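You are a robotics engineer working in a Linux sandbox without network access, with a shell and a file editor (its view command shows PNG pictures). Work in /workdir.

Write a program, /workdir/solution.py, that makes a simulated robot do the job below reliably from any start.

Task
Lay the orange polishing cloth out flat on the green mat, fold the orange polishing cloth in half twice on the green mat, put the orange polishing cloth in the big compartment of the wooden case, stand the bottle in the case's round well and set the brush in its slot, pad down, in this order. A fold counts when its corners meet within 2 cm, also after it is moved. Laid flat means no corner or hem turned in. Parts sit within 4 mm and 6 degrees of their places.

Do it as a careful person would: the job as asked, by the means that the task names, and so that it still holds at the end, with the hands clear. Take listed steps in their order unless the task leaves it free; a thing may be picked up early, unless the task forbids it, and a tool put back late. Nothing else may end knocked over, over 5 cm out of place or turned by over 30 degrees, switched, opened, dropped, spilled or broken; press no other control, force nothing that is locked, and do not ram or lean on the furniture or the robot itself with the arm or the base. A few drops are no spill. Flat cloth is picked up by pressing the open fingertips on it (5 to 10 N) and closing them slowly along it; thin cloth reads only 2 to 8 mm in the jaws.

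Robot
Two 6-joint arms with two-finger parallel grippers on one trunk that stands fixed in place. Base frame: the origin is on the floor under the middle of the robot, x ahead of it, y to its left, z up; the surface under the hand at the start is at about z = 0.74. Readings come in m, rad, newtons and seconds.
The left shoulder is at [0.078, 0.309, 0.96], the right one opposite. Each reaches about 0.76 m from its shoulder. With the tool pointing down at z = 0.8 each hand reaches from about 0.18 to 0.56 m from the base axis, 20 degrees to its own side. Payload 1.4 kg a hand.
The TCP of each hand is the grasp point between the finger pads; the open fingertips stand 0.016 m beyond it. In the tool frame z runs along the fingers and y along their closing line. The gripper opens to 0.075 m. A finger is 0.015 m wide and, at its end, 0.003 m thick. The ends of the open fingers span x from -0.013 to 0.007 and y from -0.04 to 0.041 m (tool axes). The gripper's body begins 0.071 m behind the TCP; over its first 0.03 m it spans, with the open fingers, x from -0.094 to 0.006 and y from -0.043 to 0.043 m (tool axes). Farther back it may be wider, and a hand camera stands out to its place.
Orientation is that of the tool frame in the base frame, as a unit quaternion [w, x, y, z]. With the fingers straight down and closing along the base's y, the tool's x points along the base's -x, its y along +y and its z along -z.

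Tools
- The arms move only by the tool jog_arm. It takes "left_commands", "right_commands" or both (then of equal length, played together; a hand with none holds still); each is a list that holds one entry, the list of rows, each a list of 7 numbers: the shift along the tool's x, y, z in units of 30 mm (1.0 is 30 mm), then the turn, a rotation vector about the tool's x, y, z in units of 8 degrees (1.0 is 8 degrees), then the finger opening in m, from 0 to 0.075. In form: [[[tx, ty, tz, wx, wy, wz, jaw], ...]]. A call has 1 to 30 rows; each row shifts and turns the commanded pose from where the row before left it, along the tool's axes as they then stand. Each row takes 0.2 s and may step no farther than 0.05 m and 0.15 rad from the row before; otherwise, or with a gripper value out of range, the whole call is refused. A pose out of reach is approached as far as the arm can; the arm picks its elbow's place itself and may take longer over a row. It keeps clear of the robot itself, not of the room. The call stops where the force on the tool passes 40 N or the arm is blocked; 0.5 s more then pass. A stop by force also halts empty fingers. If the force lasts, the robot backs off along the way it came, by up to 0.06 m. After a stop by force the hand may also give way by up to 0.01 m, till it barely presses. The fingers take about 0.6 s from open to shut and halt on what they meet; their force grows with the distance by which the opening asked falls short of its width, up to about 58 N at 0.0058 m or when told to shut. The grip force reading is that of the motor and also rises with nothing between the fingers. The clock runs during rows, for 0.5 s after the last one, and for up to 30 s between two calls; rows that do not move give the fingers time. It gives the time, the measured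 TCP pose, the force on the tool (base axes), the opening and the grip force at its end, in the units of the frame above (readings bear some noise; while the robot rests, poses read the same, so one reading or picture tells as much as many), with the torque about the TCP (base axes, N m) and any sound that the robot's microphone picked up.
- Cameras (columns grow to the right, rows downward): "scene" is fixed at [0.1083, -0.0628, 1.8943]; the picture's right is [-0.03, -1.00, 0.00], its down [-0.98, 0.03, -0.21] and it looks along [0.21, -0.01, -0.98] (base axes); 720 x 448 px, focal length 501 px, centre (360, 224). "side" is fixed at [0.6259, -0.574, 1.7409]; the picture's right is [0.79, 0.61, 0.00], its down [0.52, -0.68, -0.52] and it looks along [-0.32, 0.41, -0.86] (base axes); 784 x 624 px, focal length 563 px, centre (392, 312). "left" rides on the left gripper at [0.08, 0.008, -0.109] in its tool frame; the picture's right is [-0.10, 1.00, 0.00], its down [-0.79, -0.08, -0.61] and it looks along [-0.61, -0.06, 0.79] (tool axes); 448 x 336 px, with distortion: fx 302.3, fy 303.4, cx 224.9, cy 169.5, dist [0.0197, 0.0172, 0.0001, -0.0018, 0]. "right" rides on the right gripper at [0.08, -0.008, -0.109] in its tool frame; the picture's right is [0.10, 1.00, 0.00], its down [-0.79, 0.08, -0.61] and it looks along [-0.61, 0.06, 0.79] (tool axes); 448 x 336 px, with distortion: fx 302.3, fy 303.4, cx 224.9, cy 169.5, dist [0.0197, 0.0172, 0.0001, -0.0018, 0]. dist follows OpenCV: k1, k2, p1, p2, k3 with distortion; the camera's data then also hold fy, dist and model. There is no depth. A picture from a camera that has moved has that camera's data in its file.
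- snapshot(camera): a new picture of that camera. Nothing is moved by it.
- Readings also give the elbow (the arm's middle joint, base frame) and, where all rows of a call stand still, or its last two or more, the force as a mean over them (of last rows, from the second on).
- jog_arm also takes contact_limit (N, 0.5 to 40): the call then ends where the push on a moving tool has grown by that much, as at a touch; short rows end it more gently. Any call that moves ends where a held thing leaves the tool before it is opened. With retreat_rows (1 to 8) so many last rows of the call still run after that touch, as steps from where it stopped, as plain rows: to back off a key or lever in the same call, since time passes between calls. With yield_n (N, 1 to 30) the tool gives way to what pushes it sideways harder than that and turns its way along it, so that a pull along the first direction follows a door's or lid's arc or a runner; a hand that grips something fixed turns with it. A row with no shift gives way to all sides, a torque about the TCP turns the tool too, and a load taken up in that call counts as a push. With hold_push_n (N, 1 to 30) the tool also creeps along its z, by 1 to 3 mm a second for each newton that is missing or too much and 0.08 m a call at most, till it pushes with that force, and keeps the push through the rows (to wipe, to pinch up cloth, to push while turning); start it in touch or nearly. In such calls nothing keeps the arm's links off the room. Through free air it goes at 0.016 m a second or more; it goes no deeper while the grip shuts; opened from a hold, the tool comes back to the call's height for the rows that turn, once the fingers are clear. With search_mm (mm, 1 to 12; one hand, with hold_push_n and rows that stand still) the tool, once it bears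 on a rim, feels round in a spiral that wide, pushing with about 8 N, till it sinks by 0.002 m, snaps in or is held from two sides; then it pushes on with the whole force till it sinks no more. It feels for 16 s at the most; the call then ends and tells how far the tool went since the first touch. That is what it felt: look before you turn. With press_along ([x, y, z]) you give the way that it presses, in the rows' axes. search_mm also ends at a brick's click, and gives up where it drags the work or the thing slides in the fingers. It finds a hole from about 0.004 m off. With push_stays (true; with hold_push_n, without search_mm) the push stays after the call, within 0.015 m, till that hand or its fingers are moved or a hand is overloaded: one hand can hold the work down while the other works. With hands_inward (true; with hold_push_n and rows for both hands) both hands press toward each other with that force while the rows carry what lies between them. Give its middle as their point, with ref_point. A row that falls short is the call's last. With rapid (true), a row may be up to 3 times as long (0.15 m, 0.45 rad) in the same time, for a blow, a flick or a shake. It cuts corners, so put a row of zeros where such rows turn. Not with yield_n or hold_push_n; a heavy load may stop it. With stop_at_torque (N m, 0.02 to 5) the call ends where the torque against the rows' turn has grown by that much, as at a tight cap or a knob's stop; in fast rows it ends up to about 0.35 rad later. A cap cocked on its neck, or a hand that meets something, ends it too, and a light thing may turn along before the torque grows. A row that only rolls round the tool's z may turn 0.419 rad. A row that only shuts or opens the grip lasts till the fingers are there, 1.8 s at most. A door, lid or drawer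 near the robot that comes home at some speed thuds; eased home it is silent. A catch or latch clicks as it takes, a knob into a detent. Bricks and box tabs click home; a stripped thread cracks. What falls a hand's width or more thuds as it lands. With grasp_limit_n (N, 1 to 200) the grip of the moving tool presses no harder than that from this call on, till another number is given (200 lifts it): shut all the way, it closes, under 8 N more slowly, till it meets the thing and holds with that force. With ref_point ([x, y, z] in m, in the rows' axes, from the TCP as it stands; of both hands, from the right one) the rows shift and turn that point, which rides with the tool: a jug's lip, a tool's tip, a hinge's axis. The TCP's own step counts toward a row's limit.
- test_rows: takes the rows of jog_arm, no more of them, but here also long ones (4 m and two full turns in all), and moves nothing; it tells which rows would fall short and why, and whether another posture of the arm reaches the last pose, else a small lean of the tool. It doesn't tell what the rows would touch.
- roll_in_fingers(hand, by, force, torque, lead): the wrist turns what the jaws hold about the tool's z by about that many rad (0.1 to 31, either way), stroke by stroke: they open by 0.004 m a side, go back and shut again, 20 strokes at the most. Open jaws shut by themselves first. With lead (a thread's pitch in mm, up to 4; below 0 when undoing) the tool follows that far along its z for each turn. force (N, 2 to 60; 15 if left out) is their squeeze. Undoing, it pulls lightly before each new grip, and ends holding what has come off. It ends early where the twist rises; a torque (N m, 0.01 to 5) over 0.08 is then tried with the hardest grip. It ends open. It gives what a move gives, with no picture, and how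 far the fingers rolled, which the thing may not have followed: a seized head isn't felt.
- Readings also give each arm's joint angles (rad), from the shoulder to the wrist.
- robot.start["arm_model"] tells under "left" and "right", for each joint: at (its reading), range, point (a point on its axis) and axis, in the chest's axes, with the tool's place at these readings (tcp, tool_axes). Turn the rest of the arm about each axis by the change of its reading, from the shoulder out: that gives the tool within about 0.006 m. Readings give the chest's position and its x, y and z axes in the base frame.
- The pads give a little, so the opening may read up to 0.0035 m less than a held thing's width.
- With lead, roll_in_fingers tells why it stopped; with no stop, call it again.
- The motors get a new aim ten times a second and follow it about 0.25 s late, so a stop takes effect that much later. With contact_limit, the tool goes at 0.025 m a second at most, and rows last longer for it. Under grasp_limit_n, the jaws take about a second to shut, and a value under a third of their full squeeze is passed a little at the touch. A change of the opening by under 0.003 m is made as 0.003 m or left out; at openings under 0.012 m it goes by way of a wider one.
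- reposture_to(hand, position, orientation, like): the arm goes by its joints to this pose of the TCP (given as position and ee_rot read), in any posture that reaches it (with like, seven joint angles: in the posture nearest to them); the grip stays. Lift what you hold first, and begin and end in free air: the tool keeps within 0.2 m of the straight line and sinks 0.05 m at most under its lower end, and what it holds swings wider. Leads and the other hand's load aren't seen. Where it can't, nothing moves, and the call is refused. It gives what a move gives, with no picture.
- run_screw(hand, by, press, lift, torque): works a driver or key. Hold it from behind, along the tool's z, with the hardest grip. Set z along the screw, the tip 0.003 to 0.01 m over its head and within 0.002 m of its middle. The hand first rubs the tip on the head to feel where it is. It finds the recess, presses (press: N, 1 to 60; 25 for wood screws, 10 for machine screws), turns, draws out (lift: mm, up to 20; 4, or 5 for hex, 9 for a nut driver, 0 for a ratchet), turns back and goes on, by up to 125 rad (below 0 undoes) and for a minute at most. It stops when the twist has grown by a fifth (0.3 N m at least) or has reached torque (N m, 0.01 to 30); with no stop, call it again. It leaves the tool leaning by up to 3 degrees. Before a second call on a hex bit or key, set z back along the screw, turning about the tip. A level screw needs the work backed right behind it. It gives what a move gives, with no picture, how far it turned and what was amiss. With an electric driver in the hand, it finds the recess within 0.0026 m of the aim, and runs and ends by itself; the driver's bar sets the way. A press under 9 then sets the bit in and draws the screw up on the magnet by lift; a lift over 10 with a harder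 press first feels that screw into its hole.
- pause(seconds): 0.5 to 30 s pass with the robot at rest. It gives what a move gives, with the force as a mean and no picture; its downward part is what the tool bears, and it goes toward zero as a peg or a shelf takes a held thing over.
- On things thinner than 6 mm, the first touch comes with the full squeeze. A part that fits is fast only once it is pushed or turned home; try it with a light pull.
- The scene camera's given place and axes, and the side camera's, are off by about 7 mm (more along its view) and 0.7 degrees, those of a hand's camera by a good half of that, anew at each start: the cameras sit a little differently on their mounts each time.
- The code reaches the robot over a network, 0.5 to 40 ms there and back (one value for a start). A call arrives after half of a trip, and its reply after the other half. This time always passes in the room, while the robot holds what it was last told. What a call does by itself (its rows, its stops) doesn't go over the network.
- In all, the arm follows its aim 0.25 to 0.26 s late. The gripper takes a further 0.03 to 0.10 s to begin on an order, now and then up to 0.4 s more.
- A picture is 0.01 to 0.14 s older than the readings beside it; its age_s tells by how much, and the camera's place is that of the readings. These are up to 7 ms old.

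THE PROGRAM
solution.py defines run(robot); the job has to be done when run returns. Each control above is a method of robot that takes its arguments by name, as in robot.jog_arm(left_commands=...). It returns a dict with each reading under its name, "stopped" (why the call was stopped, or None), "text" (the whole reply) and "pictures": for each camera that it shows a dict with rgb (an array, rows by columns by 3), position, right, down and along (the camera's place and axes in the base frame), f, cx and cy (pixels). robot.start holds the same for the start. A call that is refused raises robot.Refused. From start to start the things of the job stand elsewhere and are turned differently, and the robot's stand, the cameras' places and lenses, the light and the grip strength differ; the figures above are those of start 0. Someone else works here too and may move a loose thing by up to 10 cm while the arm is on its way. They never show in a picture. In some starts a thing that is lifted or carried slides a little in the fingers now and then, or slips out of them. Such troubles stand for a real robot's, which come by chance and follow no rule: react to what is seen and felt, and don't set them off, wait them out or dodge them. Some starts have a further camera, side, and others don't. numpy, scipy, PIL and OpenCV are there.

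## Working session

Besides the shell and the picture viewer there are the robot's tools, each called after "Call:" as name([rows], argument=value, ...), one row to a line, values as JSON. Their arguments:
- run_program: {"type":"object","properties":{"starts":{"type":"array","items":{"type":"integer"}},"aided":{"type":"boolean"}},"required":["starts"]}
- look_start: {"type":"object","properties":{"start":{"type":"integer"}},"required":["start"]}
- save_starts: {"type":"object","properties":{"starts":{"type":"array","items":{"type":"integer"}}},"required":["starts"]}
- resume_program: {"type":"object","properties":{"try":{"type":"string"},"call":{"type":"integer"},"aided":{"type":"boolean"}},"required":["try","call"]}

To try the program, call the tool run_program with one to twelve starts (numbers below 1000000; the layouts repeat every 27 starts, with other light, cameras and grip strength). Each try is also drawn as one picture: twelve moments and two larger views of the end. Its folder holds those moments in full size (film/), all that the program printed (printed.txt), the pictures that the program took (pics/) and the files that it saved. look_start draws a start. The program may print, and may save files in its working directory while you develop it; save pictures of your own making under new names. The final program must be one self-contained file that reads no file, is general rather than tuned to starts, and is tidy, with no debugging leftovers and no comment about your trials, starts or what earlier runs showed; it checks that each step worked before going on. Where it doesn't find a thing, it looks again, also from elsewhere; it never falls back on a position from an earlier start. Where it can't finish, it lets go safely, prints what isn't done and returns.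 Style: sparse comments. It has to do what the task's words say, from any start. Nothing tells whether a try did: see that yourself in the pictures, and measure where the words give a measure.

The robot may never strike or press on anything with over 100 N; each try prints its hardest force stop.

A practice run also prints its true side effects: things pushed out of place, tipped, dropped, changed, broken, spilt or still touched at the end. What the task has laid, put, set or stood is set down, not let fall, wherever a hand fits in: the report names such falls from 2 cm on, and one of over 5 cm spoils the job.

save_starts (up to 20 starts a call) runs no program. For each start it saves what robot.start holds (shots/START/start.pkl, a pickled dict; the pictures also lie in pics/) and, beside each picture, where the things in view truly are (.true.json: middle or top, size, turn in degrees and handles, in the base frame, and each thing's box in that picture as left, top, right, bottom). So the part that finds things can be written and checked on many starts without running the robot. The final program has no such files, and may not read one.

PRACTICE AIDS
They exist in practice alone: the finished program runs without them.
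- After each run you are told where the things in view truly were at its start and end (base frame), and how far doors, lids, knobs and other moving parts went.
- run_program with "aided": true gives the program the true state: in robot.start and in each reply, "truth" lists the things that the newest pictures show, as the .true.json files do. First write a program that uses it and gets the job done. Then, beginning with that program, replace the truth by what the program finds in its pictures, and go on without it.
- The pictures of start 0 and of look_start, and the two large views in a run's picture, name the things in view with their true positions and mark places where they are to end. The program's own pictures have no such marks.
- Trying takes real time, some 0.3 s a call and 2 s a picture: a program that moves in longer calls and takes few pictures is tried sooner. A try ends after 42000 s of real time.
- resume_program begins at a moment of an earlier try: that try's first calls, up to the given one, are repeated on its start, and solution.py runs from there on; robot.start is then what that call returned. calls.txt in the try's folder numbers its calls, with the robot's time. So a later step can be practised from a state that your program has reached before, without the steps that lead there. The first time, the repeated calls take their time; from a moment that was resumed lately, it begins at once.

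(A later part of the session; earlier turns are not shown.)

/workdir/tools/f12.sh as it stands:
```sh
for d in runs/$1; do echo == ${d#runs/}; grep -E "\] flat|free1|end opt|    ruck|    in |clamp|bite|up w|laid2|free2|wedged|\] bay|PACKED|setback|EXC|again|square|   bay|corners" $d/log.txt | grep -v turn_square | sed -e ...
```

```bash
cd /workdir; sed -i 's/|corners"/|   corners [0-9]"/' tools/f12.sh; sh tools/f12.sh '265_*'
```

```text
== 265_start135
[207 335s] flat| free1 259/259 [[0,-11,12],[-8,-259,0],[-9,-256,0]]| base [2, 2, 2]| r 5@59| r 5@57| r 6@58| r 7@59| in 60 [60, 18, 0]| clamp w 17| MISS| base [4, 4, 8]| r 8@60| in 60 [61, 20, 0]| clamp w 17| MISS| base [2, 5, 7]| r 7@50| in 51 [52, 20, 0]| clamp w 17| MISS| base [4, 8, 8]| r 8@42| in 44 [46, 19, 0]| clamp w 17| MISS| base [4, 7, 8]| r 8@55| in 57 [57, 19, 0]| clamp w 17| MISS| base [3, 7, 8]| r 7@50| in 53 [52, 18, 0]| clamp w 19| bite 22| up w 19 1.00 [[-39,-90,-91],[-44,7,11]]| MISS| base [3, 4, 7]| r 6@54| in 56 [55, 19, 0]| clamp w 17| MISS| again the hands did not get hold of the cloth|
== 265_start136
[285 505s] flat| free1 253/253 [[-1,-2,0],[2,-253,1],[2,-251,0]]| base [2, 2, 3]| r 9@44| in 43 [43, 20, 0]| clamp w 21| bite 20| up w 21 0.00 [[-36,-15,12],[-41,-6,11]]| free2 9/18 [[-3,-2,0],[2,4,13],[0,-5,17]]| square 9/18 7 [133, 131]| wedged 0 w28 9/12 [[-3,-2,0],[0,7,8],[-3,-1,9]]| bay 147/148 [[5,0,1],[84,115,-16],[92,115,-14]]| bay 148/149 45 [184, 214] [117, 140]|[377 652s] PACKED False 148/149|
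== 265_start137
[294 505s] flat| free1 254/254 [[2,4,1],[-6,-248,-8],[-3,-250,-9]]| base [1, 2, 4]| r 8@49| in 49 [48, 20, 0]| clamp w 16| MISS| base [-1, 1, 7]| r 9@51| in 55 [55, 21, 0]| clamp w 20| bite 18| up w 20 0.00 [[-35,-10,6],[-43,5,15]]| free2 13/13 [[2,3,2],[-1,7,3],[6,-4,3]]| square 13/13 7 [133, 137]| wedged 0 w23 12/12 [[1,3,1],[-2,6,2],[3,-5,4]]| bay 8/8 [[2,2,1],[0,5,2],[1,-3,3]]| bay 9/9 4 [136, 135] [81, 76]|[405 681s] PACKED True 9/9|
== 265_start139
 wipe setback the cloth is out of reach|[235 407s] flat| free1 257/257 [[-1,-2,0],[7,-252,0],[7,-257,-1]]| base [2, 2, 2]| r 6@46| r 9@34| in 36 [37, 21, 1]| clamp w 22| bite 23| up w 19 0.00 [[-33,4,7],[-32,7,8]]| free2 23/24 [[-1,-2,0],[-3,-10,0],[-8,-22,5]]| square 23/24 4 [134, 129]| wedged 0 w31 24/24 [[-2,-2,1],[-4,-7,2],[-11,-21,0]]| bay 18/18 [[2,0,1],[1,-5,2],[-5,-17,1]]| bay 18/18 5 [137, 133] [76, 70]|[329 540s] PACKED True 18/18|
== 265_start140
[220 348s] flat| free1 256/256 [[2,5,2],[3,-248,6],[4,-251,-3]]| base [1, 2, 2]| r 7@34| in 28 [36, 20, 1]| clamp w 19| bite 18| up w 19 0.00 [[-31,-13,7],[-32,-1,6]]| free2 7/10 [[2,4,1],[0,7,0],[0,4,9]]| square 7/10 4 [132, 132]| wedged 0 w37 5/10 [[2,3,1],[-1,5,1],[0,2,10]]| bay 106/107 [[-1,12,-2],[60,73,-24],[68,81,-19]]| bay 105/107 44 [161, 189] [108, 126]|[312 497s] PACKED False 105/107|
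== 265_start141
[160 266s] flat| free1 233/233 [[-5,-38,18],[-8,-233,0],[-9,-233,0]]| again the cloth lies askew|[353 591s] flat| free1 251/251 [[-4,4,3],[-8,-247,-11],[-10,-246,-11]]| base [2, 2, 3]| r 6@28| in 28 [35, 3, 0]| clamp w 0| MISS| base [2, 3, 5]| r 6@28| in 28 [35, 2, 0]| clamp w 0| MISS| base [4, 4, 6]| r 6@28| r 6@28| in 28 [35, -1, 0]| clamp w 0| MISS| base [4, 4, 5]| r 6@34| in 28 [35, 17, 0]| clamp w 0| MISS| base [2, 3, 4]| r 6@36| in 37 [41, 22, 0]| clamp w 0| MISS| base [3, 4, 6]| r 7@34| in 34 [37, 20, 1]| clamp w 17| MISS| base [3, 5, 7]| r 6@38| r 4@37| in 38 [38, 22, 1]|LIMIT|
== 265_start143
 wipe setback a move was cut short|[345 604s] flat| free1 256/256 [[1,5,6],[9,-246,9],[7,-251,-2]]| base [3, 3, 3]| r 8@28| in 28 [36, 22, 0]| clamp w 6| MISS| base [4, 4, 4]| r 5@59| r 6@60| r 8@49| in 51 [51, 20, 0]| clamp w 19| bite 23| up w 19 0.00 [[-23,-15,11],[-40,0,15]]| free2 20/20 [[-3,2,1],[2,7,0],[17,2,5]]| square 20/20 5 [132, 133]| wedged 0 w32 14/15 [[-3,2,1],[3,6,1],[10,-2,8]]| bay 54/62 [[10,12,-1],[15,48,-37],[27,47,-30]]| bay 50/62 23 [169, 157] [87, 88]|[460 767s] PACKED False 50/62|
== 265_start144
[147 223s] flat| free1 256/256 [[-2,-2,0],[-1,-256,-1],[-1,-253,-2]]| base [2, 2, 2]| r 7@50| in 49 [49, 19, -2]| clamp w 15| MISS| base [2, 3, 5]| r 8@41| in 42 [42, 23, -2]| clamp w 20| bite 23| up w 20 0.00 [[-24,-24,19],[-25,-25,20]]| free2 25/26 [[-3,-1,0],[5,23,7],[2,13,5]]| square 25/26 8 [135, 136]| wedged 0 w20 26/26 [[-3,-1,0],[3,24,3],[0,12,4]]| MISS| wedged 0 w18 25/26 [[-3,0,0],[3,25,4],[-3,14,4]]| MISS| setback pack1 turned again| setback pack1 the cloth is out of reach| setback pack1 the cloth is out of reach| setback pack1 the cloth is out of reach| setback pack1 the cloth is out of reach| again the hands did not get hold of the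 cloth|[406 592s] flat| free1 257/257 [[6,-10,12],[-5,-257,2],[-5,-252,2]]| base [2, 2, 2]| r 3@58| r 4@60| r 5@60| r 5@59| r 6@59| in 60 [58, 20, -2]| clamp w 16| MISS| base [2, 4, 6]| r 6@55| r 6@58| in 60 [58, 20, -2]| clamp w 16| MISS| base [1, 2, 4]| r 6@55| r 5@55| in 58 [57, 20, -2]| clamp w 16| MISS| base [0, 1, 4]| r 6@53| r 6@52| in 53 [52, 21, -2]| clamp w 16| MISS| base [3, 6, 6]| r 6@51| in 52 [52, 19, -2]| clamp w 19| bite 26| up w 19 1.00 [[-28,-98,-88],[-41,-17,7]]| MISS| base [0, 2, 7]| r 7@49|LIMIT|
== 265_start149
LIMIT|
== 265_start150
[190 313s] flat| free1 256/256 [[1,-2,1],[-2,-253,1],[-4,-256,0]]| base [1, 1, 1]| r 2@28| r 3@28| r 7@47| in 48 [48, 20, -1]| clamp w 17| MISS| base [5, 7, 9]| r 8@42| in 43 [45, 21, -1]| clamp w 15| MISS| base [3, 6, 7]| r 8@60| in 48 [49, 21, 0]| clamp w 17| MISS| base [8, 8, 8]| r 8@39| in 40 [43, 21, -1]| clamp w 15| MISS| base [5, 7, 8]| r 8@36| in 39 [43, 19, 0]| clamp w 17| MISS| base [6, 7, 8]| r 7@40| in 41 [44, 21, -1]| clamp w 15| MISS| base [4, 5, 7]| r 7@38| in 39 [43, 23, 0]| clamp w 17| MISS| again the hands did not get hold of the cloth|
== 265_start151
[273 508s] flat| free1 252/252 [[2,1,8],[-4,-250,5],[-4,-251,0]]| base [2, 2, 3]| r 9@36| in 38 [39, 22, 0]| clamp w 22| bite 22| up w 22 0.00 [[-26,-21,9],[-33,5,12]]| free2 10/17 [[4,1,1],[3,4,2],[0,-6,16]]| square 10/17 6 [130, 134]| wedged 0 w34 5/13 [[2,0,0],[-1,1,1],[1,-4,12]]| bay 14/18 [[5,2,2],[10,7,1],[13,6,11]]| bay 14/17 10 [136, 125] [82, 69]|[365 657s] PACKED True 14/17|
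== 265_start156
[130 201s] flat| setback fold_once the cloth was out of reach| free1 258/259 [[-5,2,6],[4,-250,1],[10,-256,0]]| base [1, 1, 1]| r 7@37| in 36 [39, 19, 0]| clamp w 18| bite 18| up w 18 0.00 [[-25,-23,5],[-31,-18,6]]| free2 9/11 [[-5,3,4],[-1,9,5],[1,3,11]]| square 9/11 4 [133, 131]| wedged 0 w21 7/9 [[-4,3,4],[-1,7,5],[1,2,9]]| MISS| wedged 0 w28 14/16 [[-4,4,4],[0,8,5],[9,9,10]]| bay 25/26 [[4,9,3],[10,15,3],[17,18,8]]| bay 23/25 16 [152, 131] [87, 75]|[249 380s] PACKED False 23/25|LIMIT|
```

```bash
cd /workdir; cat src/e_fold.py; cat src/exp110.py
```

```text
# ---------------------------------------------------------------- folding and packing the cloth

TWO_LAYERS, FOUR_LAYERS, PLEATED = 0.00175, 0.0021, 0.00235
SHOVEL, BITE, MOUTH = 1.05, 0.026, 0.04
BRINK = (-0.04, 0.07), (-0.015, 0.04), (0.03, 0.028)
ALONG = np.arange(0.028, 0.061, 0.001)
VAR = dict(past=-0.006, my=0.012, toe=1.2, room=0.006, tilt=0.3, trial=False)  # DEV


def unmoved(view, shape):
    """Whether a hand's camera still finds the cloth where the survey did."""
    cloth, bare = (view.sample(mask, shape.grid.points(height)) > 0.5
                   for mask, height in zip(cloth_pixels(view), (0.01, 0.002)))
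    depth = shape.depth()
    steep = np.linalg.norm(shape.grid.xy - view.pos[:2], axis=-1) < 1.6 * (view.pos[2] - TABLE)
    wrong = steep & bare & (depth > 0.012) | largest(steep & cloth) & (depth < -0.015) & (depth > -0.035)
    if wrong.sum() * shape.grid.step ** 2 > 1e-4: print('   unmoved', int(wrong.sum() * shape.grid.step ** 2 * 1e6)); _moved.append((view.__dict__, shape.mask, shape.grid.origin)); pickle.dump(_moved, open('moved.pkl', 'wb'))  # DEV
    return wrong.sum() * shape.grid.step ** 2 < 0.001


def halved(rig, places, lead):
    """Raises the ridge a little and tells whether the cloth then reaches equally far on both sides of each hand."""
    rig.move({arm: tipped(xy, 0.03, R) for arm, (xy, R) in places.items()}, speed=0.08, rest=1)
    spans = []
    for arm in places:
        view, grip, yaw = rig.look(arm), tip(arm)[:2] + lead, facing(arm.pose[1])
        for side in (1, -1):
            points = np.array([[at(grip + t * way(yaw) + s * way(yaw + side * np.pi / 2), 0.002)
                                for s in np.arange(0.05, 0.135, 0.001)] for t in np.arange(0, 0.025, 0.003)])
            spans.append(0.05 + 0.001 * np.median(view.sample(cloth_pixels(view)[0], points).sum(1)))
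        keep(rig, 'tent', [view]); c = (own(rig)[:, :2] - grip) @ rot([0, 0, yaw])[:2, :2]; c = c[c[:, 0] < 0.1]; c = c[np.argsort(-c[:, 1])]; print('  [%d] tent' % rig.robot.n, arm.side[0], mm(spans[-2:]), 'true', mm(c[:, 1]), mm(c[:, 0]), 'w', mm(arm.width * 10))  # DEV
    return np.ptp(spans) < 0.012


def take_middle(rig, shape):
    """Both hands pinch the cloth's middle line, each on its own side."""
    corners = shape.box()[0]
    hems = {side: (corners[1, side] + corners[-1, side]) / 2 for side in (1, -1)}
    centre, across = (hems[1] + hems[-1]) / 2, unit(hems[1] - hems[-1])
    centre = (rim(shape, centre, across) + rim(shape, centre, -across)) / 2
    lead = 0.0025 * way(heading(across) - np.pi / 2)
    places = {arm: (centre - lead + arm.sign * 0.076 * across, tool(heading(-arm.sign * across), 0.47)) for arm in rig.arms}
    if min(arm.margin(tipped(xy, 0, R)) for arm, (xy, R) in places.items()) < 0.04:
        near = {arm: corners[-1, arm.sign] + 0.014 * np.array([1, -arm.sign]) for arm in rig.arms}
        stroke(rig, {arm: (xy, xy + [-0.022, 0.004]) for arm, xy in near.items()})
        raise Setback("the cloth was out of reach")
    above = {arm: tipped(centre + arm.sign * 0.116 * across, 0.06, R) for arm, (xy, R) in places.items()}
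    must(rig.swing(above, jaw=GAP))
    must(all(unmoved(rig.look(arm), shape) for arm in places), "the cloth has been moved")
    if not (pinch(rig, places, ease=0.019) and halved(rig, places, lead)):
        iron(rig, places, GAP + 0.004, 2.4)
        raise Setback("the pinch missed the middle")
    say(rig, 'pinched')  # DEV


def fold_once(rig, shape):
    """Both hands lift the cloth by its middle line and draw it over the table's edge, one half on the other."""
    mat = rig.mat
    ordered(rig)  # DEV
    take_middle(rig, shape)
    span, (x, y) = between(rig) + 0.006, mat.local((tip(rig.left) + tip(rig.right)) / 2)
    crease = np.clip(mat.local([0.48, 0])[0], -0.005, 0.05) - 0.015 - 0.012 * remote(rig)

    def pose(arm, xy, height):
        R = tool(mat.yaw - arm.sign * np.pi / 2, 0.47)
        return tipped(xy, height, R) if arm.margin(tipped(xy, height, R)) > 0.06 else nearest(rig, arm, xy, height, R)

    def go(path, y=lane(rig), span=span, **options):
        goals = {arm: [pose(arm, mat.point(x, y + arm.sign * span / 2), height) for x, height in path] for arm in rig.arms}
        must(rig.move(goals, **options) or not rig.left.holding)

    go([(x - 0.01, 0.06), (x - 0.06, 0.14)], y, speed=0.1)
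    go([(rig.edge - 0.045, 0.14)], rest=2)
    go([*[(rig.edge + s, height) for s, height in BRINK], (rig.edge + 0.075, 0.004), (crease, 0.004)], speed=0.12, rest=1)
    rig.left.holding = rig.right.holding = 0.0
    go([(crease + 0.012, 0.008)], speed=0.06, jaw=0.02, rest=2)
    go([(crease + 0.045, 0.01), (crease + 0.055, 0.05)], speed=0.06, jaw=OPEN)
    rel(rig, 'free1', mat.yaw)  # DEV
    go([(crease, 0.08)], span=0.23)


def toe(arm, width):
    """The end of the lower finger, for a hand that leans to its own side."""
    return np.array([-0.003, arm.sign * (width / 2 + 0.003), TIP])


def hem_corner(shape, centre, yaw, side):
    """Where the near hem of the once folded cloth meets its left (1) or right (-1) end."""
    ahead, outward = way(yaw), way(yaw + side * np.pi / 2)
    hem, end = rim(shape, centre + 0.085 * outward, -ahead), rim(shape, centre - 0.025 * ahead, outward)
    return end + (hem - end) @ ahead * ahead


def headroom(view, arm, corner, ahead):
    """How high the cloth's end stands off the mat, over a fingertip's width, at each of the places ALONG it.
    The lower finger rests on the mat."""
    heights = np.arange(-0.008, 0.025, 0.0005)
    level = (view.tool[0] + view.tool[1] @ toe(arm, MOUTH))[2]
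    points = np.r_[corner, level] + ALONG[:, None, None] * np.r_[ahead, 0] + heights[:, None] * UP
    red = view.sample(chroma(view.rgb)[..., 0] - view.wood[0], points)
    met = (red > -0.15) & (np.minimum.accumulate(red, 1) < -0.25)
    return ndi.minimum_filter1d(heights[np.argmax(met, 1)], 10)


def take_end(rig, shape, corner, yaw):
    """The left hand pushes up a ruck beside the right corners; a finger of the right hand slides in under both layers."""
    helper, arm = rig.arms
    ahead, left = way(yaw), way(yaw + np.pi / 2)
    heel = corner + 0.012 * ahead + VAR['my'] * left
    options = [(way(yaw + skew), tool(yaw + skew - np.pi / 2, tilt))
               for skew in np.arange(0.2, 0.75, 0.1) for tilt in np.arange(0.47, 0.7, 0.04)]
    margins = [min(0.07, helper.margin(tipped(heel + 0.05 * closing, 0, R))) for closing, R in options]
    closing, level = options[np.argmax(margins)]
    must(max(margins) > 0.03, "the cloth is out of reach")

    def rucking(height, width=OPEN, back=0.0):
        return tipped(heel + (OPEN - width / 2) * closing + back * left, height, level)

    def shovel(depth, height, crest=0.04, width=MOUTH):
        R = tool(yaw, 0, 1.2)
        return at(corner + depth * left + crest * ahead, height) - R @ toe(arm, width), R

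    def squeezing(widths, force=17):
        return [(helper.pressing(rucking(0, width), force), width) for width in widths]

    def sliding(depths, crests):
        return [(arm.pressing(shovel(depth, 0, crest), VAR['toe'], toe(arm, MOUTH)), MOUTH)
                for depth, crest in np.broadcast(depths, crests)]

    must(rig.swing({helper: rucking(0.06, back=0.04), arm: shovel(-0.035, 0.05)}, jaw=OPEN))
    must(unmoved(rig.look(helper), shape), "the cloth has been moved")
    arm.jaw = MOUTH
    must(rig.move({helper: [rucking(0.03, back=0.01), rucking(0.008)], arm: [shovel(-0.025, h) for h in (0.03, 0.008)]},
                  speed=0.1))
    rig.send({helper: [squeezing([OPEN], force)[0] for force in (0, 6, 12, 17)], arm: sliding([-0.025], 0.04)})
    view = rig.look(arm)
    parallax = (corner - view.pos[:2]) @ left / (view.pos[2] - TABLE)
    keep(rig, 'r', [view], corner=corner, ahead=ahead, w=OPEN); print('  end option', np.argmax(margins), '%.2f' % max(margins), 'toe z', mm((view.tool[0] + view.tool[1] @ toe(arm, MOUTH))[2] - TABLE), 'base', mm(np.percentile(headroom(view, arm, corner, ahead), [20, 50, 80])), 'par %.1f' % parallax)  # DEV
    corner = corner + np.clip(parallax * (headroom(view, arm, corner, ahead).min() - 0.001), -0.008, 0.003) * left
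    room = np.zeros(1)
    for ruck in OPEN - np.arange(0.009, 0.026, 0.004):
        rig.send({helper: squeezing(np.linspace(helper.jaw, ruck, 3)[1:])})
        view = rig.look(arm)
        before, room = room, headroom(view, arm, corner, ahead)
        keep(rig, 'r', [view], corner=corner, ahead=ahead, w=ruck); print('    ruck', mm(ruck), mm(helper.width), 'room', mm(room.max()), 'at', mm(ALONG[np.argmax(room)]))  # DEV
        if room.max() > 0.0057 or 0.0032 < room.max() <= before.max():
            break
    widths, steps = np.linspace(ruck, 0.069, 4), [(arm.nominal(shovel(-0.025, 0.01)), 0)]
    if room.max() > 0.0027:
        crest = ALONG[np.argmax(ndi.gaussian_filter1d(room, 2) - 0.04 * ALONG)]
        rig.send({arm: sliding(np.r_[-0.022, np.linspace(-0.018, 0.028, 7), 0.028], crest - 0.002)})
        keep(rig, 'r', [rig.look(arm)], corner=corner, ahead=ahead, w=-1); print('    in', mm(crest), mm(rot([0, 0, -yaw]) @ (arm.pose[0] + arm.pose[1] @ toe(arm, MOUTH) - at(corner))))  # DEV
        crests = crest - 0.5 * (widths - ruck)
        steps = [(arm.nominal(shovel(0.023, 0.003, crest)), MOUTH) for crest in crests]
        steps += [(arm.nominal(shovel(0.019, 0.004 + 0.2 * (MOUTH - width), crests[-1], width)), width)
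                  for width in (0.03, 0.02, 0.01, 0, 0, 0)]
    rig.send({helper: squeezing(widths, 10), arm: steps})
    rig.move({helper: [rucking(0.01, 0.069), rucking(0.04, 0.069, 0.02), rucking(0.07, back=0.17)]}, speed=0.15)
    rig.park(helper)


def fold_twice(rig, shape):
    """The right hand lays the right end over on the left one. It soon points down, so that the corners stay together."""
    arm = rig.right
    centre, yaw, _ = shape.misfit(STRIP)
    ahead, left = way(yaw), way(yaw + np.pi / 2)
    corner = hem_corner(shape, centre, yaw, -1)
    take_end(rig, shape, corner, yaw)
    first = tip(arm)[:2]

    def held(xy, height, least=-0.2, tilt=VAR['tilt']):
        poses = [tipped(xy, height, tool(yaw, tilt, lean)) for lean in np.arange(least, 1.3, 0.04)]
        return next((pose for pose in poses if arm.margin(pose) > 0.08), poses[-1])

    def arc(steps):
        return rig.move({arm: [held(first + (last - first) * (1 - np.cos(t)) / 2, 0.08 * np.sin(t) + 0.014,
                                    np.interp(t, (0, 1.3, np.pi), (1.2, 0, -0.2)), np.interp(t, (1.3, 2.3), (0, VAR['tilt'])))
                               for t in np.array(steps) * np.pi / 12]}, speed=0.125, rest=1)

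    def give_up():
        unclasp(rig, [arm], 0.014)
        rig.move({arm: [held(first - out * left, height, 1.2, 0) for out, height in ((0.037, 0.012), (0.047, 0.05))]},
                 speed=0.1)
        raise Setback("the right hand did not get under both layers")

    print('  clamp w', mm(arm.width * 10))  # DEV
    if not (clasps(arm) and TWO_LAYERS < arm.width < PLEATED):
        give_up()
    goal = hem_corner(survey(rig), centre, yaw, 1)
    bite = (first - corner + hem_corner(shape, centre, yaw, 1) - goal) @ left
    last = goal + (first - corner) @ ahead * ahead + (VAR['past'] - bite) * left
    print('  bite', mm(bite))  # DEV
    must(arc(range(1, 6)))
    view = rig.look(arm)
    bared = np.array([[at(corner + x * ahead + y * left, 0.002) for x in (0.015, 0.025, 0.035)] for y in (0.02, 0.03, 0.04)])
    keep(rig, 'e', [view]); print('  [%d] up w' % rig.robot.n, mm(arm.width * 10), '%.2f' % view.sample(cloth_pixels(view)[0], bared).mean(), str(mm(own(rig)[[rig.order[3], rig.order[2]]] - tip(arm) - at([0, 0]))).replace(' ', ''))  # DEV
    if view.sample(cloth_pixels(view)[0], bared).mean() > 0.3 or VAR['trial']:
        must(arc(range(4, -1, -1)))
        give_up()
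    must(arc(range(6, 13)))
    unclasp(rig, [arm], 0.007)
    sweep = (0.003, 0.019, 0.016), (0.006, 0.021, 0.025), (0.009, 0.022, 0.034), (0.014, 0.022, 0.034), (0.019, 0.022, 0.034)
    rig.send({arm: [(arm.nominal(held(last + (on + width / 2) * left, height)), width)
                    for on, height, width in (*sweep, (0.021, 0.035, 0.034), (0.021, 0.05, 0.034))]})
    rel(rig, 'free2', yaw); print('  goal', mm(rig.mat.local(goal))); VAR['goal'] = goal, yaw  # DEV


def turn(rig, shape, size, place, angle):
    """The right hand's open fingertips bear on the folded cloth, turn it and slide it to this place on the mat."""
    def pose(share, height):
        *xy, yaw = first + share * (last - first)
        return tipped(xy, height, tool(yaw + offset, tilt))

    arm, first = rig.right, np.hstack(shape.misfit(size)[:2])
    last = np.r_[rig.mat.point(*place), rig.mat.yaw + angle]
    offset, tilt = arm.bearing(last) - angle / 2, np.interp(norm(first[:2] - arm.base), (0.53, 0.57), (0.45, 0.6))
    must(rig.swing({arm: pose(0, 0.07)}, jaw=OPEN) and unmoved(rig.look(arm), shape), "the cloth has been moved")
    must(rig.move({arm: [pose(0, height) for height in (0.03, 0.006)]}, speed=0.12))
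    rig.send({arm: [(arm.pressing(pose(share, 0), 4), OPEN) for share in np.r_[0, 0, np.linspace(0, 1.07, 19), 1.07, 1]]})
    rig.move({arm: [pose(1, height) for height in (0.01, 0.04)]}, speed=0.12)
    rel(rig, 'turned', rig.mat.yaw)  # DEV


def turn_square(rig, shape):
    turn(rig, shape, SQUARE, (-0.045, -0.005), np.pi / 2)


def rim(shape, centre, outward):
    """The middle of the outline's side that faces this way."""
    d = shape.ring - centre
    far = (d @ outward)[(np.abs(cross(d, outward)) < 0.03) & (d @ outward > 0.03)]
    must(len(far), "the cloth has been moved")
    return centre + np.median(far) * outward


def scoop(rig, shape):
    """The right hand pins the folded cloth while a finger of the left one slides under its crease. Unlike a pinch,
    this takes all layers and does not shift them."""
    arm, pin = rig.arms
    centre, yaw, _ = shape.misfit(SQUARE)
    outward, R = way(yaw + np.pi / 2), tool(yaw, 0, -SHOVEL)
    crease = rim(shape, centre, outward)

    def shovel(out, height, width=MOUTH, push=0):
        pose = at(crease + out * outward, height) - R @ toe(arm, width), R
        return (arm.pressing(pose, push, toe(arm, width)), width) if push else pose

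    def pinning(height):
        return tipped(crease - 0.085 * outward, height, tool(yaw + np.pi / 2, 0.45))

    must(arm.margin(shovel(-BITE, 0)) > 0.03, "the cloth is out of reach")
    must(rig.swing({arm: shovel(0.04, 0.07), pin: pinning(0.07)}, jaw=OPEN))
    must(unmoved(rig.look(pin), shape), "the cloth has been moved")
    arm.jaw = MOUTH
    must(rig.move({arm: [shovel(0.015, h) for h in (0.03, 0.008)], pin: [pinning(h) for h in (0.03, 0.008)]}, speed=0.1))
    shot(rig, arm, 'sc')  # DEV
    rig.send({pin: [(pin.pressing(pinning(0.003), 4), OPEN)],
              arm: [shovel(out, 0, push=1.5) for out in np.r_[0.015, 0.015, np.linspace(0.015, -BITE, 6), -BITE]]})
    rel(rig, 'under', yaw + np.pi / 2, arm); shot(rig, pin, 'f')  # DEV
    rig.send({arm: [(arm.nominal(shovel(-BITE, 0.002, width)), width) for width in (0.03, 0.02, 0.01, 0, 0, 0)]})
    rig.move({pin: [pinning(h) for h in (0.01, 0.05)]}, speed=0.12)
    rig.park(pin)
    rel(rig, 'wedged 0 w%d' % (arm.width * 1e4), yaw + np.pi / 2, arm)  # DEV
    if not (clasps(arm) and arm.width > FOUR_LAYERS):
        unclasp(rig, [arm], 0.012)
        rig.move({arm: [shovel(0.01, h, 0.012) for h in (0.004, 0.04)]}, speed=0.1)
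        raise Setback("the left hand did not get under all layers")
    return crease - BITE * outward


def tow(rig, arm, tilt, path, speed=0.1):
    """Draws the cloth by the crease in the jaws through (x, y, height, lean); the hand turns as the cloth trails."""
    last, course, poses = np.r_[tip(arm), path[0][3]], facing(arm.aim[1]) + arm.sign * np.pi / 2, []
    for stop in path:
        for *xy, height, lean in np.linspace(last, stop, int(norm(stop[:3] - last[:3]) / 0.018) + 2)[1:]:
            course = heading(xy - last[:2] + 0.08 * way(course))
            poses.append(nearest(rig, arm, xy, height, tool(course - arm.sign * np.pi / 2, tilt, -arm.sign * lean)))
            last = np.r_[xy, height, lean]
    must(rig.move({arm: poses}, speed=speed))


def pack(rig, shape):
    """The left hand tows the cloth over the case's rim into the bay; hanging free, its layers would fan out."""
    arm, case = rig.left, rig.case
    grip, tilt = scoop(rig, shape), 0
    path = (-0.185, 0.048, 0.9), (-0.05, 0.048, 0.7), (0.0, 0.034, 0.6), (0.046, 0.022, 0.5)
    tow(rig, arm, tilt, [np.r_[grip + [0, 0.03], 0.025, SHOVEL],
                         *(np.r_[case.point(BAY + [0, s]), height, lean] for s, height, lean in path)])
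    yaw = heading(case.R[:, 1]) - np.pi / 2
    rel(rig, 'bay', yaw + np.pi / 2, arm)  # DEV
    unclasp(rig, [arm], 0.018)
    rig.move({arm: [nearest(rig, arm, case.point(BAY + [0, s]), height, tool(yaw, tilt, -lean))
                    for s, height, lean in ((0.06, 0.028, 0.3), (0.07, 0.06, 0.3), (0.06, 0.1, 0.3))]}, speed=0.08)


def on_case(rig):
    """The cloth in or on the case, whose wood is of its hue but darker."""
    rig.left.jaw = OPEN
    view = inspect(rig, rig.left, at(rig.case.point(BAY), FLOOR), 0.24)
    keep(rig, 'bay', [view], case=(rig.case.p, rig.case.R))  # DEV
    return Shape([view], Grid(rig.case.point((0, 0)), 0.24, 0.001), height=FLOOR + 0.004, dimmest=-0.55)


def is_packed(rig):
    shape = on_case(rig)
    if shape.area > 0.001: print('   bay', spreadof(rig), mm(shape.misfit(SQUARE)[2]), mm(np.ptp(shape.ring, axis=0)), mm(np.abs([rig.case.local(xy) - BAY for xy in shape.ring]).max(0)))  # DEV
    return shape.fits(SQUARE, 0.014) and max(np.abs(rig.case.local(xy) - BAY).max() for xy in shape.ring) < 0.083


def fetch(rig):
    """Takes hold of the cloth if it lies in the case or on top of it."""
    arm = rig.left
    for _ in range(3):
        rig.park()
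        on_table = survey(rig).area
        shape = on_case(rig)
        in_bay = np.abs((shape.grid.xy - rig.case.point(BAY)) @ rig.case.R[:2, :2]).max(-1) < 0.045
        if shape.area > 0.001 and shape.depth()[in_bay].max() > 0.02:
            spot = shape.deepest(in_bay), FLOOR
        elif shape.area > 0.001 and on_table < 0.003 and shape.depth().max() > 0.015:
            spot = shape.deepest(), RIM
        else:
            return False
        if take_top(rig, [arm], *spot):
            return True
        release(rig, [arm])
    return False


def advance(rig, step, shape, size, within):
    """Tries the step as long as the cloth's outline is of this size; returns the outline that comes of it."""
    for _ in range(7):
        must(shape.fits(size, within), "the cloth lies askew")
        done = False
        try:
            step(rig, shape)
            done = True
        except Setback as setback:
            print('  setback', step.__name__, setback)  # DEV
            must(not any(arm.holding for arm in rig.arms), setback)
        release(rig, rig.arms)
        shape = survey(rig)
        say(rig, step.__name__ + ' %s' % (mm([shape.misfit(z)[2] for z in (FLAT, STRIP, TURNED, SQUARE)]) if shape.area > 0.001 else None))  # DEV
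        if done:
            return shape
    raise Setback("the hands did not get hold of the cloth")


def is_square(rig, shape):
    rig.right.jaw = OPEN
    view = inspect(rig, rig.right, at(shape.centre), 0.21, 0.46)
    keep(rig, 'sqc', [inspect(rig, rig.right, at(VAR['goal'][0] + [0.01, -0.01]), 0.07, 0.48)])  # DEV
    rig.park()
    keep(rig, 'sq', [view] + rig.overview(), goal=VAR['goal'])  # DEV
    shape = Shape([view], Grid(shape.centre, 0.14, 0.001), rig.obstacles, 0.005)
    if shape.area > 0.001: print('   square', spreadof(rig), mm(shape.misfit(SQUARE)[2]), mm(cv2.minAreaRect(shape.ring.astype(np.float32))[1]))  # DEV
    return shape.fits(SQUARE, 0.016)


def fold_and_pack(rig, shape):
    shape = advance(rig, fold_once, shape, FLAT, 0.012)
    shape = advance(rig, fold_twice, shape, STRIP, 0.016)
    for _ in range(2):
        if shape.area > 0.001: is_square(rig, shape)  # DEV
        shape = advance(rig, turn_square, shape, SQUARE, 0.03)
    must(shape.area > 0.001 and is_square(rig, shape), "the corners do not meet")
    locate_case(rig)
    advance(rig, pack, shape, SQUARE, 0.03)
    must(is_packed(rig), "the cloth does not lie folded in the case")


def put_cloth_away(rig):
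    for attempt in range(12):
        try:
            return fold_and_pack(rig, spread(rig, attempt > 0))
        except Setback as setback:
            print("Spreading the cloth anew:", setback)
        if not any(arm.holding for arm in rig.arms):
            fetch(rig)
    raise Failed("the cloth would not stay folded")
def main(robot):
    global LIMIT
    LIMIT = 640
    rig = begin(robot); locate_case(rig)
    for attempt in range(9):
        LIMIT = 640
        try:
            shape = spread(rig, attempt > 0); say(rig, 'flat'); LIMIT = 820
            shape = advance(rig, fold_once, shape, FLAT, 0.012)
            shape = advance(rig, fold_twice, shape, STRIP, 0.016)
            is_square(rig, shape)
            shape = advance(rig, turn_square, shape, SQUARE, 0.03)
            locate_case(rig); tries = []
            def pack1(rig, shape):
                tries.append(1)
                if len(tries) == 3: turn_square(rig, shape); raise Setback('turned again')
                pack(rig, shape)
            advance(rig, pack1, shape, SQUARE, 0.03)
            say(rig, 'PACKED %s %s' % (is_packed(rig), spreadof(rig)))
            c = own(rig)[:, :2].mean(0); c = c + 0.014 * unit(rig.case.point(BAY) - c)
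            keep(rig, 'bay3', [inspect(rig, rig.left, at(c, FLOOR), 0.07, 0.48)], case=(rig.case.p, rig.case.R))
        except Setback as s: print('  again', s)
        if rig.robot.t > 480: break
        if not any(arm.holding for arm in rig.arms): fetch(rig)
```

```bash
cd /workdir; cat src/h_run.py src/c_see.py src/b_hands.py
```

```text
# ---------------------------------------------------------------- the job

def job(rig):
    """Yields what is still to be done, before each step."""
    yield "the cloth, the bottle and the brush"
    rig.calibrate()
    locate_case(rig)
    say(rig, 'cal')  # DEV
    put_cloth_away(rig)
    yield "the bottle and the brush"
    stow(rig, Bottle)
    yield "the brush"
    stow(rig, Brush)
    yield "the bottle"
    if not is_stowed(rig, Bottle):
        stow(rig, Bottle)
    yield "the cloth"
    must(is_packed(rig), "it no longer lies folded in the case")


def run(robot):
    rig, left_over = Rig(robot), None
    try:
        for left_over in job(rig):
            pass
        print("The cloth, the bottle and the brush are in the case.")
    except (Failed, robot.Refused) as trouble:
        print("Not put away: %s (%s)." % (left_over, trouble))
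    for finish in (put_down, put_down):
        with suppress(Failed, robot.Refused):
            return finish(rig)


# ---------------------------------------------------------------- seeing the cloth

SIDE = 0.254
FLAT, STRIP, TURNED, SQUARE = (SIDE, SIDE), (SIDE / 2, SIDE), (SIDE, SIDE / 2), (SIDE / 2, SIDE / 2)


def grow(mask, size):
    return cv2.dilate(mask.astype(np.uint8), np.ones((size, size), np.uint8)) > 0


def cloth_pixels(view, dimmest=-1.2):
    """Masks of the cloth and of the bare table or mat; everything else hides the table."""
    red, yellow, light = np.moveaxis(chroma(view.rgb) - view.wood, -1, 0)
    cloth = (red > 0.09 + 0.3 * np.maximum(yellow, 0)) & (light > dimmest)
    mat = red < -0.42
    border = grow(cloth, 5) & grow(mat, 5)
    cloth |= border & (red > -0.1) & (yellow > -0.25) & ~grow(~cloth & ~border & (np.abs(red) < 0.1), 3)
    bare = (mat | border | (np.abs(red - 0.3 * yellow) < 0.1) & (yellow > -0.17) & (light > -1.1)) & ~cloth
    return cloth & (view.hidden == 0), bare & (view.hidden == 0)


class Corner:
    """A bend of the outline, with straight lines fitted to both its sides."""

    def __init__(self, shape, index):
        ring, step = shape.ring, shape.spacing
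        self.index = index
        self.sides, self.lengths, lines, rough, known = [], [], [], [], []
        for sense in (1, -1):
            run = (index + sense * np.arange(int(0.27 / step))) % len(ring)
            near = slice(int(0.007 / step), int(0.034 / step))
            mean, along = fit_line(ring[run[near]])
            lines.append((mean, along))
            rough.append(np.std(cross(along, ring[run[near]] - mean)))
            known.append(shape.sure[run[:near.stop]].mean())
            length = 0.034
            while length < 0.26 and shape.sure[run[int(length / step)]]:
                points = ring[run[near.start:int((length + 0.008) / step)]]
                mean, along = fit_line(points)
                if np.abs(cross(along, points - mean)).max() > 0.002 + 0.015 * length:
                    break
                length += 0.008
            self.sides.append(lines[-1][1])
            self.lengths.append(length)
        (p, u), (q, v) = lines
        self.angle = np.arccos(np.clip(u @ v, -1, 1))
        self.xy = p + u * cross(q - p, v) / cross(u, v) if abs(cross(u, v)) > 0.3 else ring[index]
        self.inward = unit(u + v)
        self.blunt = np.linalg.norm(ring - self.xy, axis=1).min()
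        self.rough, self.known = max(rough), min(known)
        self.cost = ((self.angle - np.pi / 2) / 0.17) ** 2 + (self.blunt / (0.001 + shape.grain)) ** 2
        self.cost += (self.rough / 0.0007) ** 2 + 10 * (1 - self.known) + sum(0.03 / n for n in self.lengths)


def cross(a, b):
    return a[..., 0] * b[..., 1] - a[..., 1] * b[..., 0]


def fit_line(points):
    mean = points.mean(0)
    along = np.linalg.svd(points - mean, full_matrices=False)[2][0]
    return mean, along * np.sign(along @ (points[-1] - points[0]) + 1e-12)


class Shape:
    """The cloth's outline on the table, as these views show it."""

    def __init__(self, views, grid, hidden=(), height=0.001, dimmest=-1.2):
        self.grid, points = grid, grid.points(height)
        seen, free = [], []
        for view in views:
            cloth, bare = cloth_pixels(view, dimmest)
            seen.append(view.sample(cv2.GaussianBlur(cloth.astype(np.float32), (0, 0), 0.6), points))
            free.append(view.sample(cv2.GaussianBlur(bare.astype(np.float32), (0, 0), 0.6), points))
        self.grain = min(norm(v.pos - points[len(points) // 2, len(points) // 2]) / v.K[0, 0] for v in views)
        self.bare = np.max(free, 0) > 0.5
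        mask = (np.max(seen, 0) > 0.5) & ~self.bare
        for centre, half, _ in hidden:
            mask &= (np.abs(grid.xy - centre) > half).any(-1)
        self.mask = ndi.binary_fill_holes(largest(ndi.binary_opening(mask, iterations=1)))
        self.area = self.mask.sum() * grid.step ** 2
        self.corners = []
        if self.area < 0.001:
            return
        self.centre = grid.xy[self.mask].mean(0)
        ring = cv2.findContours(self.mask.astype(np.uint8), cv2.RETR_EXTERNAL, cv2.CHAIN_APPROX_NONE)[0][0][:, 0, ::-1]
        ring = ndi.gaussian_filter1d(grid.origin + ring * grid.step, 1.0, axis=0, mode="wrap")
        run = np.r_[0, np.cumsum(np.linalg.norm(np.roll(ring, -1, 0) - ring, axis=1))]
        self.spacing = 0.001
        even = np.arange(0, run[-1], self.spacing)
        ring = np.stack([np.interp(even, run, np.r_[c, c[0]]) for c in ring.T], 1)
        self.ring = ring = ring if cross(ring, np.roll(ring, -1, 0)).sum() > 0 else ring[::-1]
        along = unit(np.roll(ring, -8, 0) - np.roll(ring, 8, 0))
        self.inward = np.c_[-along[:, 1], along[:, 0]]
        self.sure = grid.value(self.bare, ring - self.inward * (0.002 + 1.5 * self.grain)) > 0.5
        ahead, behind = unit(np.roll(ring, -18, 0) - ring), unit(ring - np.roll(ring, 18, 0))
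        bend = np.arctan2(cross(behind, ahead), (behind * ahead).sum(1))
        peaks = np.nonzero((bend > 0.6) & (bend == ndi.maximum_filter1d(bend, 25, mode="wrap")))[0]
        self.corners = sorted((Corner(self, i) for i in peaks), key=lambda c: c.cost)

    def depth(self):
        """How far each place lies inside the outline."""
        return (ndi.distance_transform_edt(self.mask) - ndi.distance_transform_edt(~self.mask)) * self.grid.step

    def deepest(self, among=True):
        return self.grid.xy.reshape(-1, 2)[np.argmax(self.depth() * among)]

    def box(self):
        """The four outermost points, by their signs along x and y, and how far the outline strays from their sides."""
        yaw = wrap(np.radians(cv2.minAreaRect(self.ring.astype(np.float32))[2]), np.pi / 2)
        keys = (1, 1), (-1, 1), (-1, -1), (1, -1)
        points = np.array([self.ring[np.argmax(self.ring @ way(yaw + heading(key)))] for key in keys])
        outside = cross(self.ring[:, None] - points, unit(np.roll(points, -1, 0) - points)).max(1)
        return dict(zip(keys, points)), np.abs(outside).max()

    def misfit(self, size, curl=0.0):
        """The pose of the rectangle of this size that fits best, and the outline's greatest distance from it.
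        Corners that curl up look short, so they get this allowance."""
        centre, half = self.centre, np.array(size) / 2
        yaw = wrap(np.radians(cv2.minAreaRect(self.ring.astype(np.float32))[2]), np.pi / 2)
        for _ in range(4):
            axes = rot([0, 0, yaw])[:2, :2]
            local = (self.ring - centre) @ axes
            over = np.abs(local) - half
            out = axes.T[np.argmax(over, 1)] * np.sign(local[np.arange(len(local)), np.argmax(over, 1)])[:, None]
            step = np.linalg.lstsq(np.c_[out, cross(self.ring - centre, out)], over.max(1), rcond=None)[0]
            centre, yaw = centre + step[:2], yaw + step[2]
        blunt = [np.linalg.norm(local - half * key, axis=1).min() - self.grain for key in product((-1, 1), repeat=2)]
        stray = np.abs(over.max(1)) - curl * (over.min(1) > -0.03)
        return centre, yaw, max(stray.max(), max(blunt) - curl)

    def chamfer(self, size):
        """How far the bluntest corner falls short of where its hems would meet."""
        centre, yaw, _ = self.misfit(size)
        gaps = []
        for key in product((-1, 1), repeat=2):
            over = (self.ring - centre) @ rot([0, 0, yaw])[:2, :2] * key - np.array(size) / 2
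            hems = [np.median(over[(over[:, k] > -0.04) & (np.abs(over[:, 1 - k] + 0.035) < 0.012), k]) for k in (0, 1)]
            gaps.append((sum(hems) - over.sum(1).max()) / np.sqrt(2))
        return max(gaps)

    def skew(self):
        """By how much the far hem of the flat cloth is shifted to the left of the near one."""
        centre, yaw, _ = self.misfit(FLAT)
        x, y = ((self.grid.xy[self.mask] - centre) @ rot([0, 0, yaw])[:2, :2]).T
        return SIDE * np.corrcoef(x, y)[0, 1]

    def fits(self, size, within):
        return self.area > 0.7 * size[0] * size[1] and self.misfit(size)[2] < within


# ---------------------------------------------------------------- fingertips on the table

POINT = np.array([0.005, 0, TIP])
HULL = np.array([[0.115, 0.03, -0.085], [0.115, -0.03, -0.085], [-0.094, 0.043, -0.071],
                 [-0.094, -0.043, -0.071], [0.006, 0.043, -0.071], [0.006, -0.043, -0.071]])
BALLS = np.array([[-0.01, 0, -0.035, 0.028], [-0.045, 0, -0.1, 0.055], [-0.045, 0, -0.165, 0.067],
                  [-0.05, 0, -0.23, 0.065], [0.085, 0, -0.11, 0.035]])
ROLL = 1.8
GAP = 0.046
LIGHT = 0.3


def tipped(xy, height, R):
    """The pose that puts the fingertips at this place."""
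    return at(xy, height) - R @ POINT, R


def tip(arm):
    p, R = arm.pose
    return p + R @ POINT - at([0, 0])


def facing(R):
    """The yaw of an orientation, whatever its lean."""
    axis = np.cross(R[:, 2], -UP)
    upright = rot(unit(axis) * np.arctan2(norm(axis), -R[2, 2])) @ R
    return heading(-upright[:, 0])


def clearance(rig, pose):
    """How far the gripper's body and camera keep off the table, the things on it and the trunk."""
    p, R = pose
    hull = p + HULL @ R.T - at([0, 0])
    gaps = hull[:, 2]
    for centre, half, top in rig.obstacles:
        gaps = np.minimum(gaps, np.maximum((np.abs(hull[:, :2] - centre) - half).max(1) - 0.012, hull[:, 2] - top))
    wrist, lens = p + R @ WRIST, p + R @ BALLS[4, :3]
    return np.array([gaps.min() - 0.008, max(wrist[0] - 0.22, wrist[2] - 1.03),
                     max(lens[0] - 0.2, lens[2] - 0.93, abs(lens[1]) - 0.38)])


def clear(rig, pose):
    return clearance(rig, pose).min() > 0


def apart(poses):
    """The gap between the two hands."""
    sets = []
    for arm, (p, R) in poses.items():
        pivots = arm.chain(arm.joints((p, R))[0])[1]
        sets.append((np.vstack([p + BALLS[:, :3] @ R.T, pivots[3], (pivots[2] + pivots[3]) / 2]),
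                     np.r_[BALLS[:, 3], 0.053, 0.045]))
    (a, ra), (b, rb) = sets
    return (np.linalg.norm(a[:, None] - b, axis=2) - ra[:, None] - rb).min()


def rollable(arm, xy, yaw):
    return arm.bearing(xy) + np.clip(wrap(yaw - arm.bearing(xy)), -ROLL, ROLL)


def reach(rig, arm, xy, height, yaw, least=0.0, skew=0.0):
    """Fingertips at this place, leaning by `least` or as much more as is needed; `skew` keeps the wrist to its side."""
    out = arm.bearing(xy) - arm.sign * skew
    axis = np.array([np.sin(out), -np.cos(out), 0])
    upright, best = tool(rollable(arm, xy, yaw)), None
    for tilt in np.r_[np.arange(least, 1.45, 0.04), np.arange(least - 0.04, -0.6, -0.04)]:
        pose = tipped(xy, height, rot(tilt * axis) @ upright)
        margin = arm.margin(pose) if clear(rig, pose) else -9
        if margin > 0.12:
            return pose
        if best is None or margin > best[0]:
            best = margin, pose
    return best[1]


def nearest(rig, arm, xy, height, R, beside=None):
    """Fingertips at this place, the tool turned from R no more than joints, trunk and the other hand's pose demand."""
    ideal = tipped(xy, height, R)
    shift, turned = arm.nominal(ideal)[0] - ideal[0], arm.nominal(ideal)[1]

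    def misses(change):
        pose = tipped(xy, height, rot(change) @ R)
        room = apart({arm: pose, rig.other(arm): beside}) - 0.03 if beside else 0
        slack = arm.joints((pose[0] + shift, rot(change) @ turned))[1] - 0.12
        return np.r_[change * [1, 1, 1.5], 15 * np.minimum(np.r_[slack, 6 * clearance(rig, pose), 6 * room], 0)]

    return tipped(xy, height, rot(least_squares(misses, np.zeros(3), xtol=1e-3).x) @ R)


def carry(rig, paths, speed=0.2, least=0.3, skew=0.0, **options):
    """Takes fingertips through waypoints (x, y, height, yaw); `least` and `skew` hold for both hands, or come in pairs."""
    least, skew = (dict(zip(rig.arms, np.broadcast_to(value, 2))) for value in (least, skew))
    last = {arm: np.r_[arm.aim[0] + arm.aim[1] @ POINT - at([0, 0]), facing(arm.aim[1])] for arm in paths}
    tilt = {arm: np.arccos(min(1, -arm.aim[1][2, 2])) for arm in paths}
    goals = {arm: [] for arm in paths}
    for i in range(max(len(path) for path in paths.values())):
        ends = {arm: np.array(path[min(i, len(path) - 1)], float) for arm, path in paths.items()}
        for arm in paths:
            for w in (last[arm], ends[arm]):
                w[3] = rollable(arm, w, w[3])
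        count = max(max(norm(ends[a][:3] - last[a][:3]) / (0.2 * speed), abs(ends[a][3] - last[a][3]) / 0.11)
                    for a in paths)
        count = max(1, int(np.ceil(count)))
        for arm, k in product(paths, range(count)):
            w = last[arm] + (ends[arm] - last[arm]) * (k + 1) / count
            tilt[arm] += np.clip(least[arm] - tilt[arm], -0.07, 0.07)
            goals[arm].append(reach(rig, arm, w[:2], w[2], w[3], tilt[arm], skew[arm]))
        last = ends
    return rig.move(goals, speed=0.21, **options)


def pinch_tool(rig, arm, xy, ridge, slack=0.7, least=0.0, beside=None, flips=(0, np.pi)):
    """An orientation that sets both fingertips down, about `ridge` running between them, or None."""
    out, other = arm.bearing(xy), rig.other(arm)
    options = product(flips, np.linspace(-slack, slack, 2 * int(slack / 0.1) + 1), np.arange(least, 0.66, 0.05))
    options = sorted(options, key=lambda o: 2 * abs(o[1]) + 1.2 * o[2] + 0.3 * abs(wrap(ridge + o[0] + o[1] - out)))
    for (margin, room), (flip, turn, tilt) in product(((0.1, 0.04), (0.1, 0.015), (0.04, 0.015)), options):
        yaw = ridge + flip + turn
        if abs(wrap(yaw - out)) < ROLL + 0.15 * (len(flips) == 1):
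            R = tool(yaw, tilt * np.sign(np.cos(yaw - out)))
            low = tipped(xy, 0, R)
            if (arm.margin(low) > margin and arm.margin(tipped(xy, 0.03, R)) > margin - 0.02 and clear(rig, low)
                    and apart({arm: low, other: beside or other.aim}) > room):
                return R
    return None


def hover(rig, places, gap, height=0.07):
    """Holds each hand over its place so that its camera has the place in sight."""
    poses = {}
    for arm, (xy, R) in places.items():
        sight = R @ unit([-0.36, 0, 1])
        p = at(xy) - R @ arm.lens
        poses[arm] = p + sight * (TABLE + height - (p + R @ POINT)[2]) / sight[2], R
        if arm.margin(poses[arm]) < 0.02 or not clear(rig, poses[arm]):
            poses[arm] = reach(rig, arm, xy, height, facing(R), np.arccos(min(1, -R[2, 2])))
    return rig.swing(poses, jaw=gap)


def pinch(rig, places, gap=GAP, push=6.0, floor=0.0, ease=0.0, light=LIGHT):
    """Each arm presses its open fingertips on the cloth at its (xy, orientation) and shuts them.
    At the opening `ease` they stop pressing: the ridge then stands, and stays in their middle."""
    def bear(steps):
        rig.send({arm: [(arm.pressing(tipped(xy, floor, R), force), jaw) for force, jaw in steps]
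                  for arm, (xy, R) in places.items()})

    down = {arm: [tipped(xy, floor + h, R) for h in (0.03, 0.008)] for arm, (xy, R) in places.items()}
    if not rig.move(down, speed=0.12, jaw=gap):
        return None
    bear([(force, gap) for force in np.linspace(0, push, 4)])
    if ease:
        bear([(push, jaw) for jaw in np.linspace(gap, ease, int((gap - ease) / 0.005) + 1)[1:]] + [(light, ease)] * 3)
        bear([(light, jaw) for jaw in np.linspace(ease, 0, 5)[1:]])
    else:
        rig.grip(list(places), 0, 4 if gap < 0.061 and push < 9 else 12)
    rig.move({arm: tipped(xy, floor + 0.015, R) for arm, (xy, R) in places.items()}, speed=0.1)
    return all([clasps(arm) for arm in places])


def clasps(arm):
    """Whether there is cloth in the shut jaws; if so, each move from now on watches that it stays."""
    arm.holding = CLOTH if arm.width > CLOTH else 0.0
    return bool(arm.holding)


def unclasp(rig, arms, gap):
    for arm in arms:
        arm.holding = 0.0
    rig.grip(arms, gap, 2)


def back_off(rig, arms):
    """Draws each hand back along its fingers and up."""
    poses = {arm: arm.aim for arm in arms if tip(arm)[2] < 0.13}
    if poses:
        rig.swing({arm: (p - 0.04 * R[:, 2] + UP * max(0.01, 0.06 - tip(arm)[2]), R) for arm, (p, R) in poses.items()})


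def let_go(rig, arms, gap=0.025):
    unclasp(rig, arms, gap)
    back_off(rig, arms)


def iron(rig, places, gap, push):
    """Undoes a pinch: the fingertips bear lightly on the cloth and spread it as they open."""
    rig.move({arm: tipped(xy, 0.006, R) for arm, (xy, R) in places.items()}, speed=0.1)
    for arm in places:
        arm.holding = 0.0
    rig.send({arm: [(arm.pressing(tipped(xy, 0, R), push), t * gap) for t in (0, 0, 0.25, 0.5, 0.75, 1, 1)]
              for arm, (xy, R) in places.items()})
    rig.move({arm: [tipped(xy, h, R) for h in (0.01, 0.04)] for arm, (xy, R) in places.items()}, speed=0.12)


def stroke(rig, strokes):
    """Each arm sets its shut fingertips on the cloth and drags it along its (from, to)."""
    def along(arm, share, height):
        start, end = strokes[arm]
        return nearest(rig, arm, start + (end - start) * share, height, tools[arm])

    tools = {}
    for arm, (start, end) in strokes.items():
        far = max(start, end, key=lambda xy: norm(xy - arm.base))
        yaw = arm.bearing(far) - 1.5 * arm.sign * (norm(far - arm.base) > 0.57)
        tools[arm] = reach(rig, arm, far, 0.01, yaw, 0.3)[1]
    above = {arm: reach(rig, arm, strokes[arm][0], 0.06, facing(R), np.arccos(-R[2, 2])) for arm, R in tools.items()}
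    stages = above, *({arm: along(arm, share, 0) for arm in tools} for share in (0, 1))
    must(min(map(apart, stages)) > 0.015, "there is no room for both hands")
    must(rig.swing(above, jaw=0))
    must(rig.move({arm: [along(arm, 0, height) for height in (0.03, 0.006)] for arm in tools}, speed=0.12))
    count = 1 + int(max(norm(end - start) for start, end in strokes.values()) / 0.01)
    shares = np.r_[0, 0, np.arange(1, count + 1) / count, 1]
    must(rig.send({arm: [(arm.pressing(along(arm, t, 0), 3.0), 0) for t in shares] for arm in tools}))
    rig.move({arm: [along(arm, 1, height) for height in (0.01, 0.03)] for arm in tools}, speed=0.12)
    rig.park()
```

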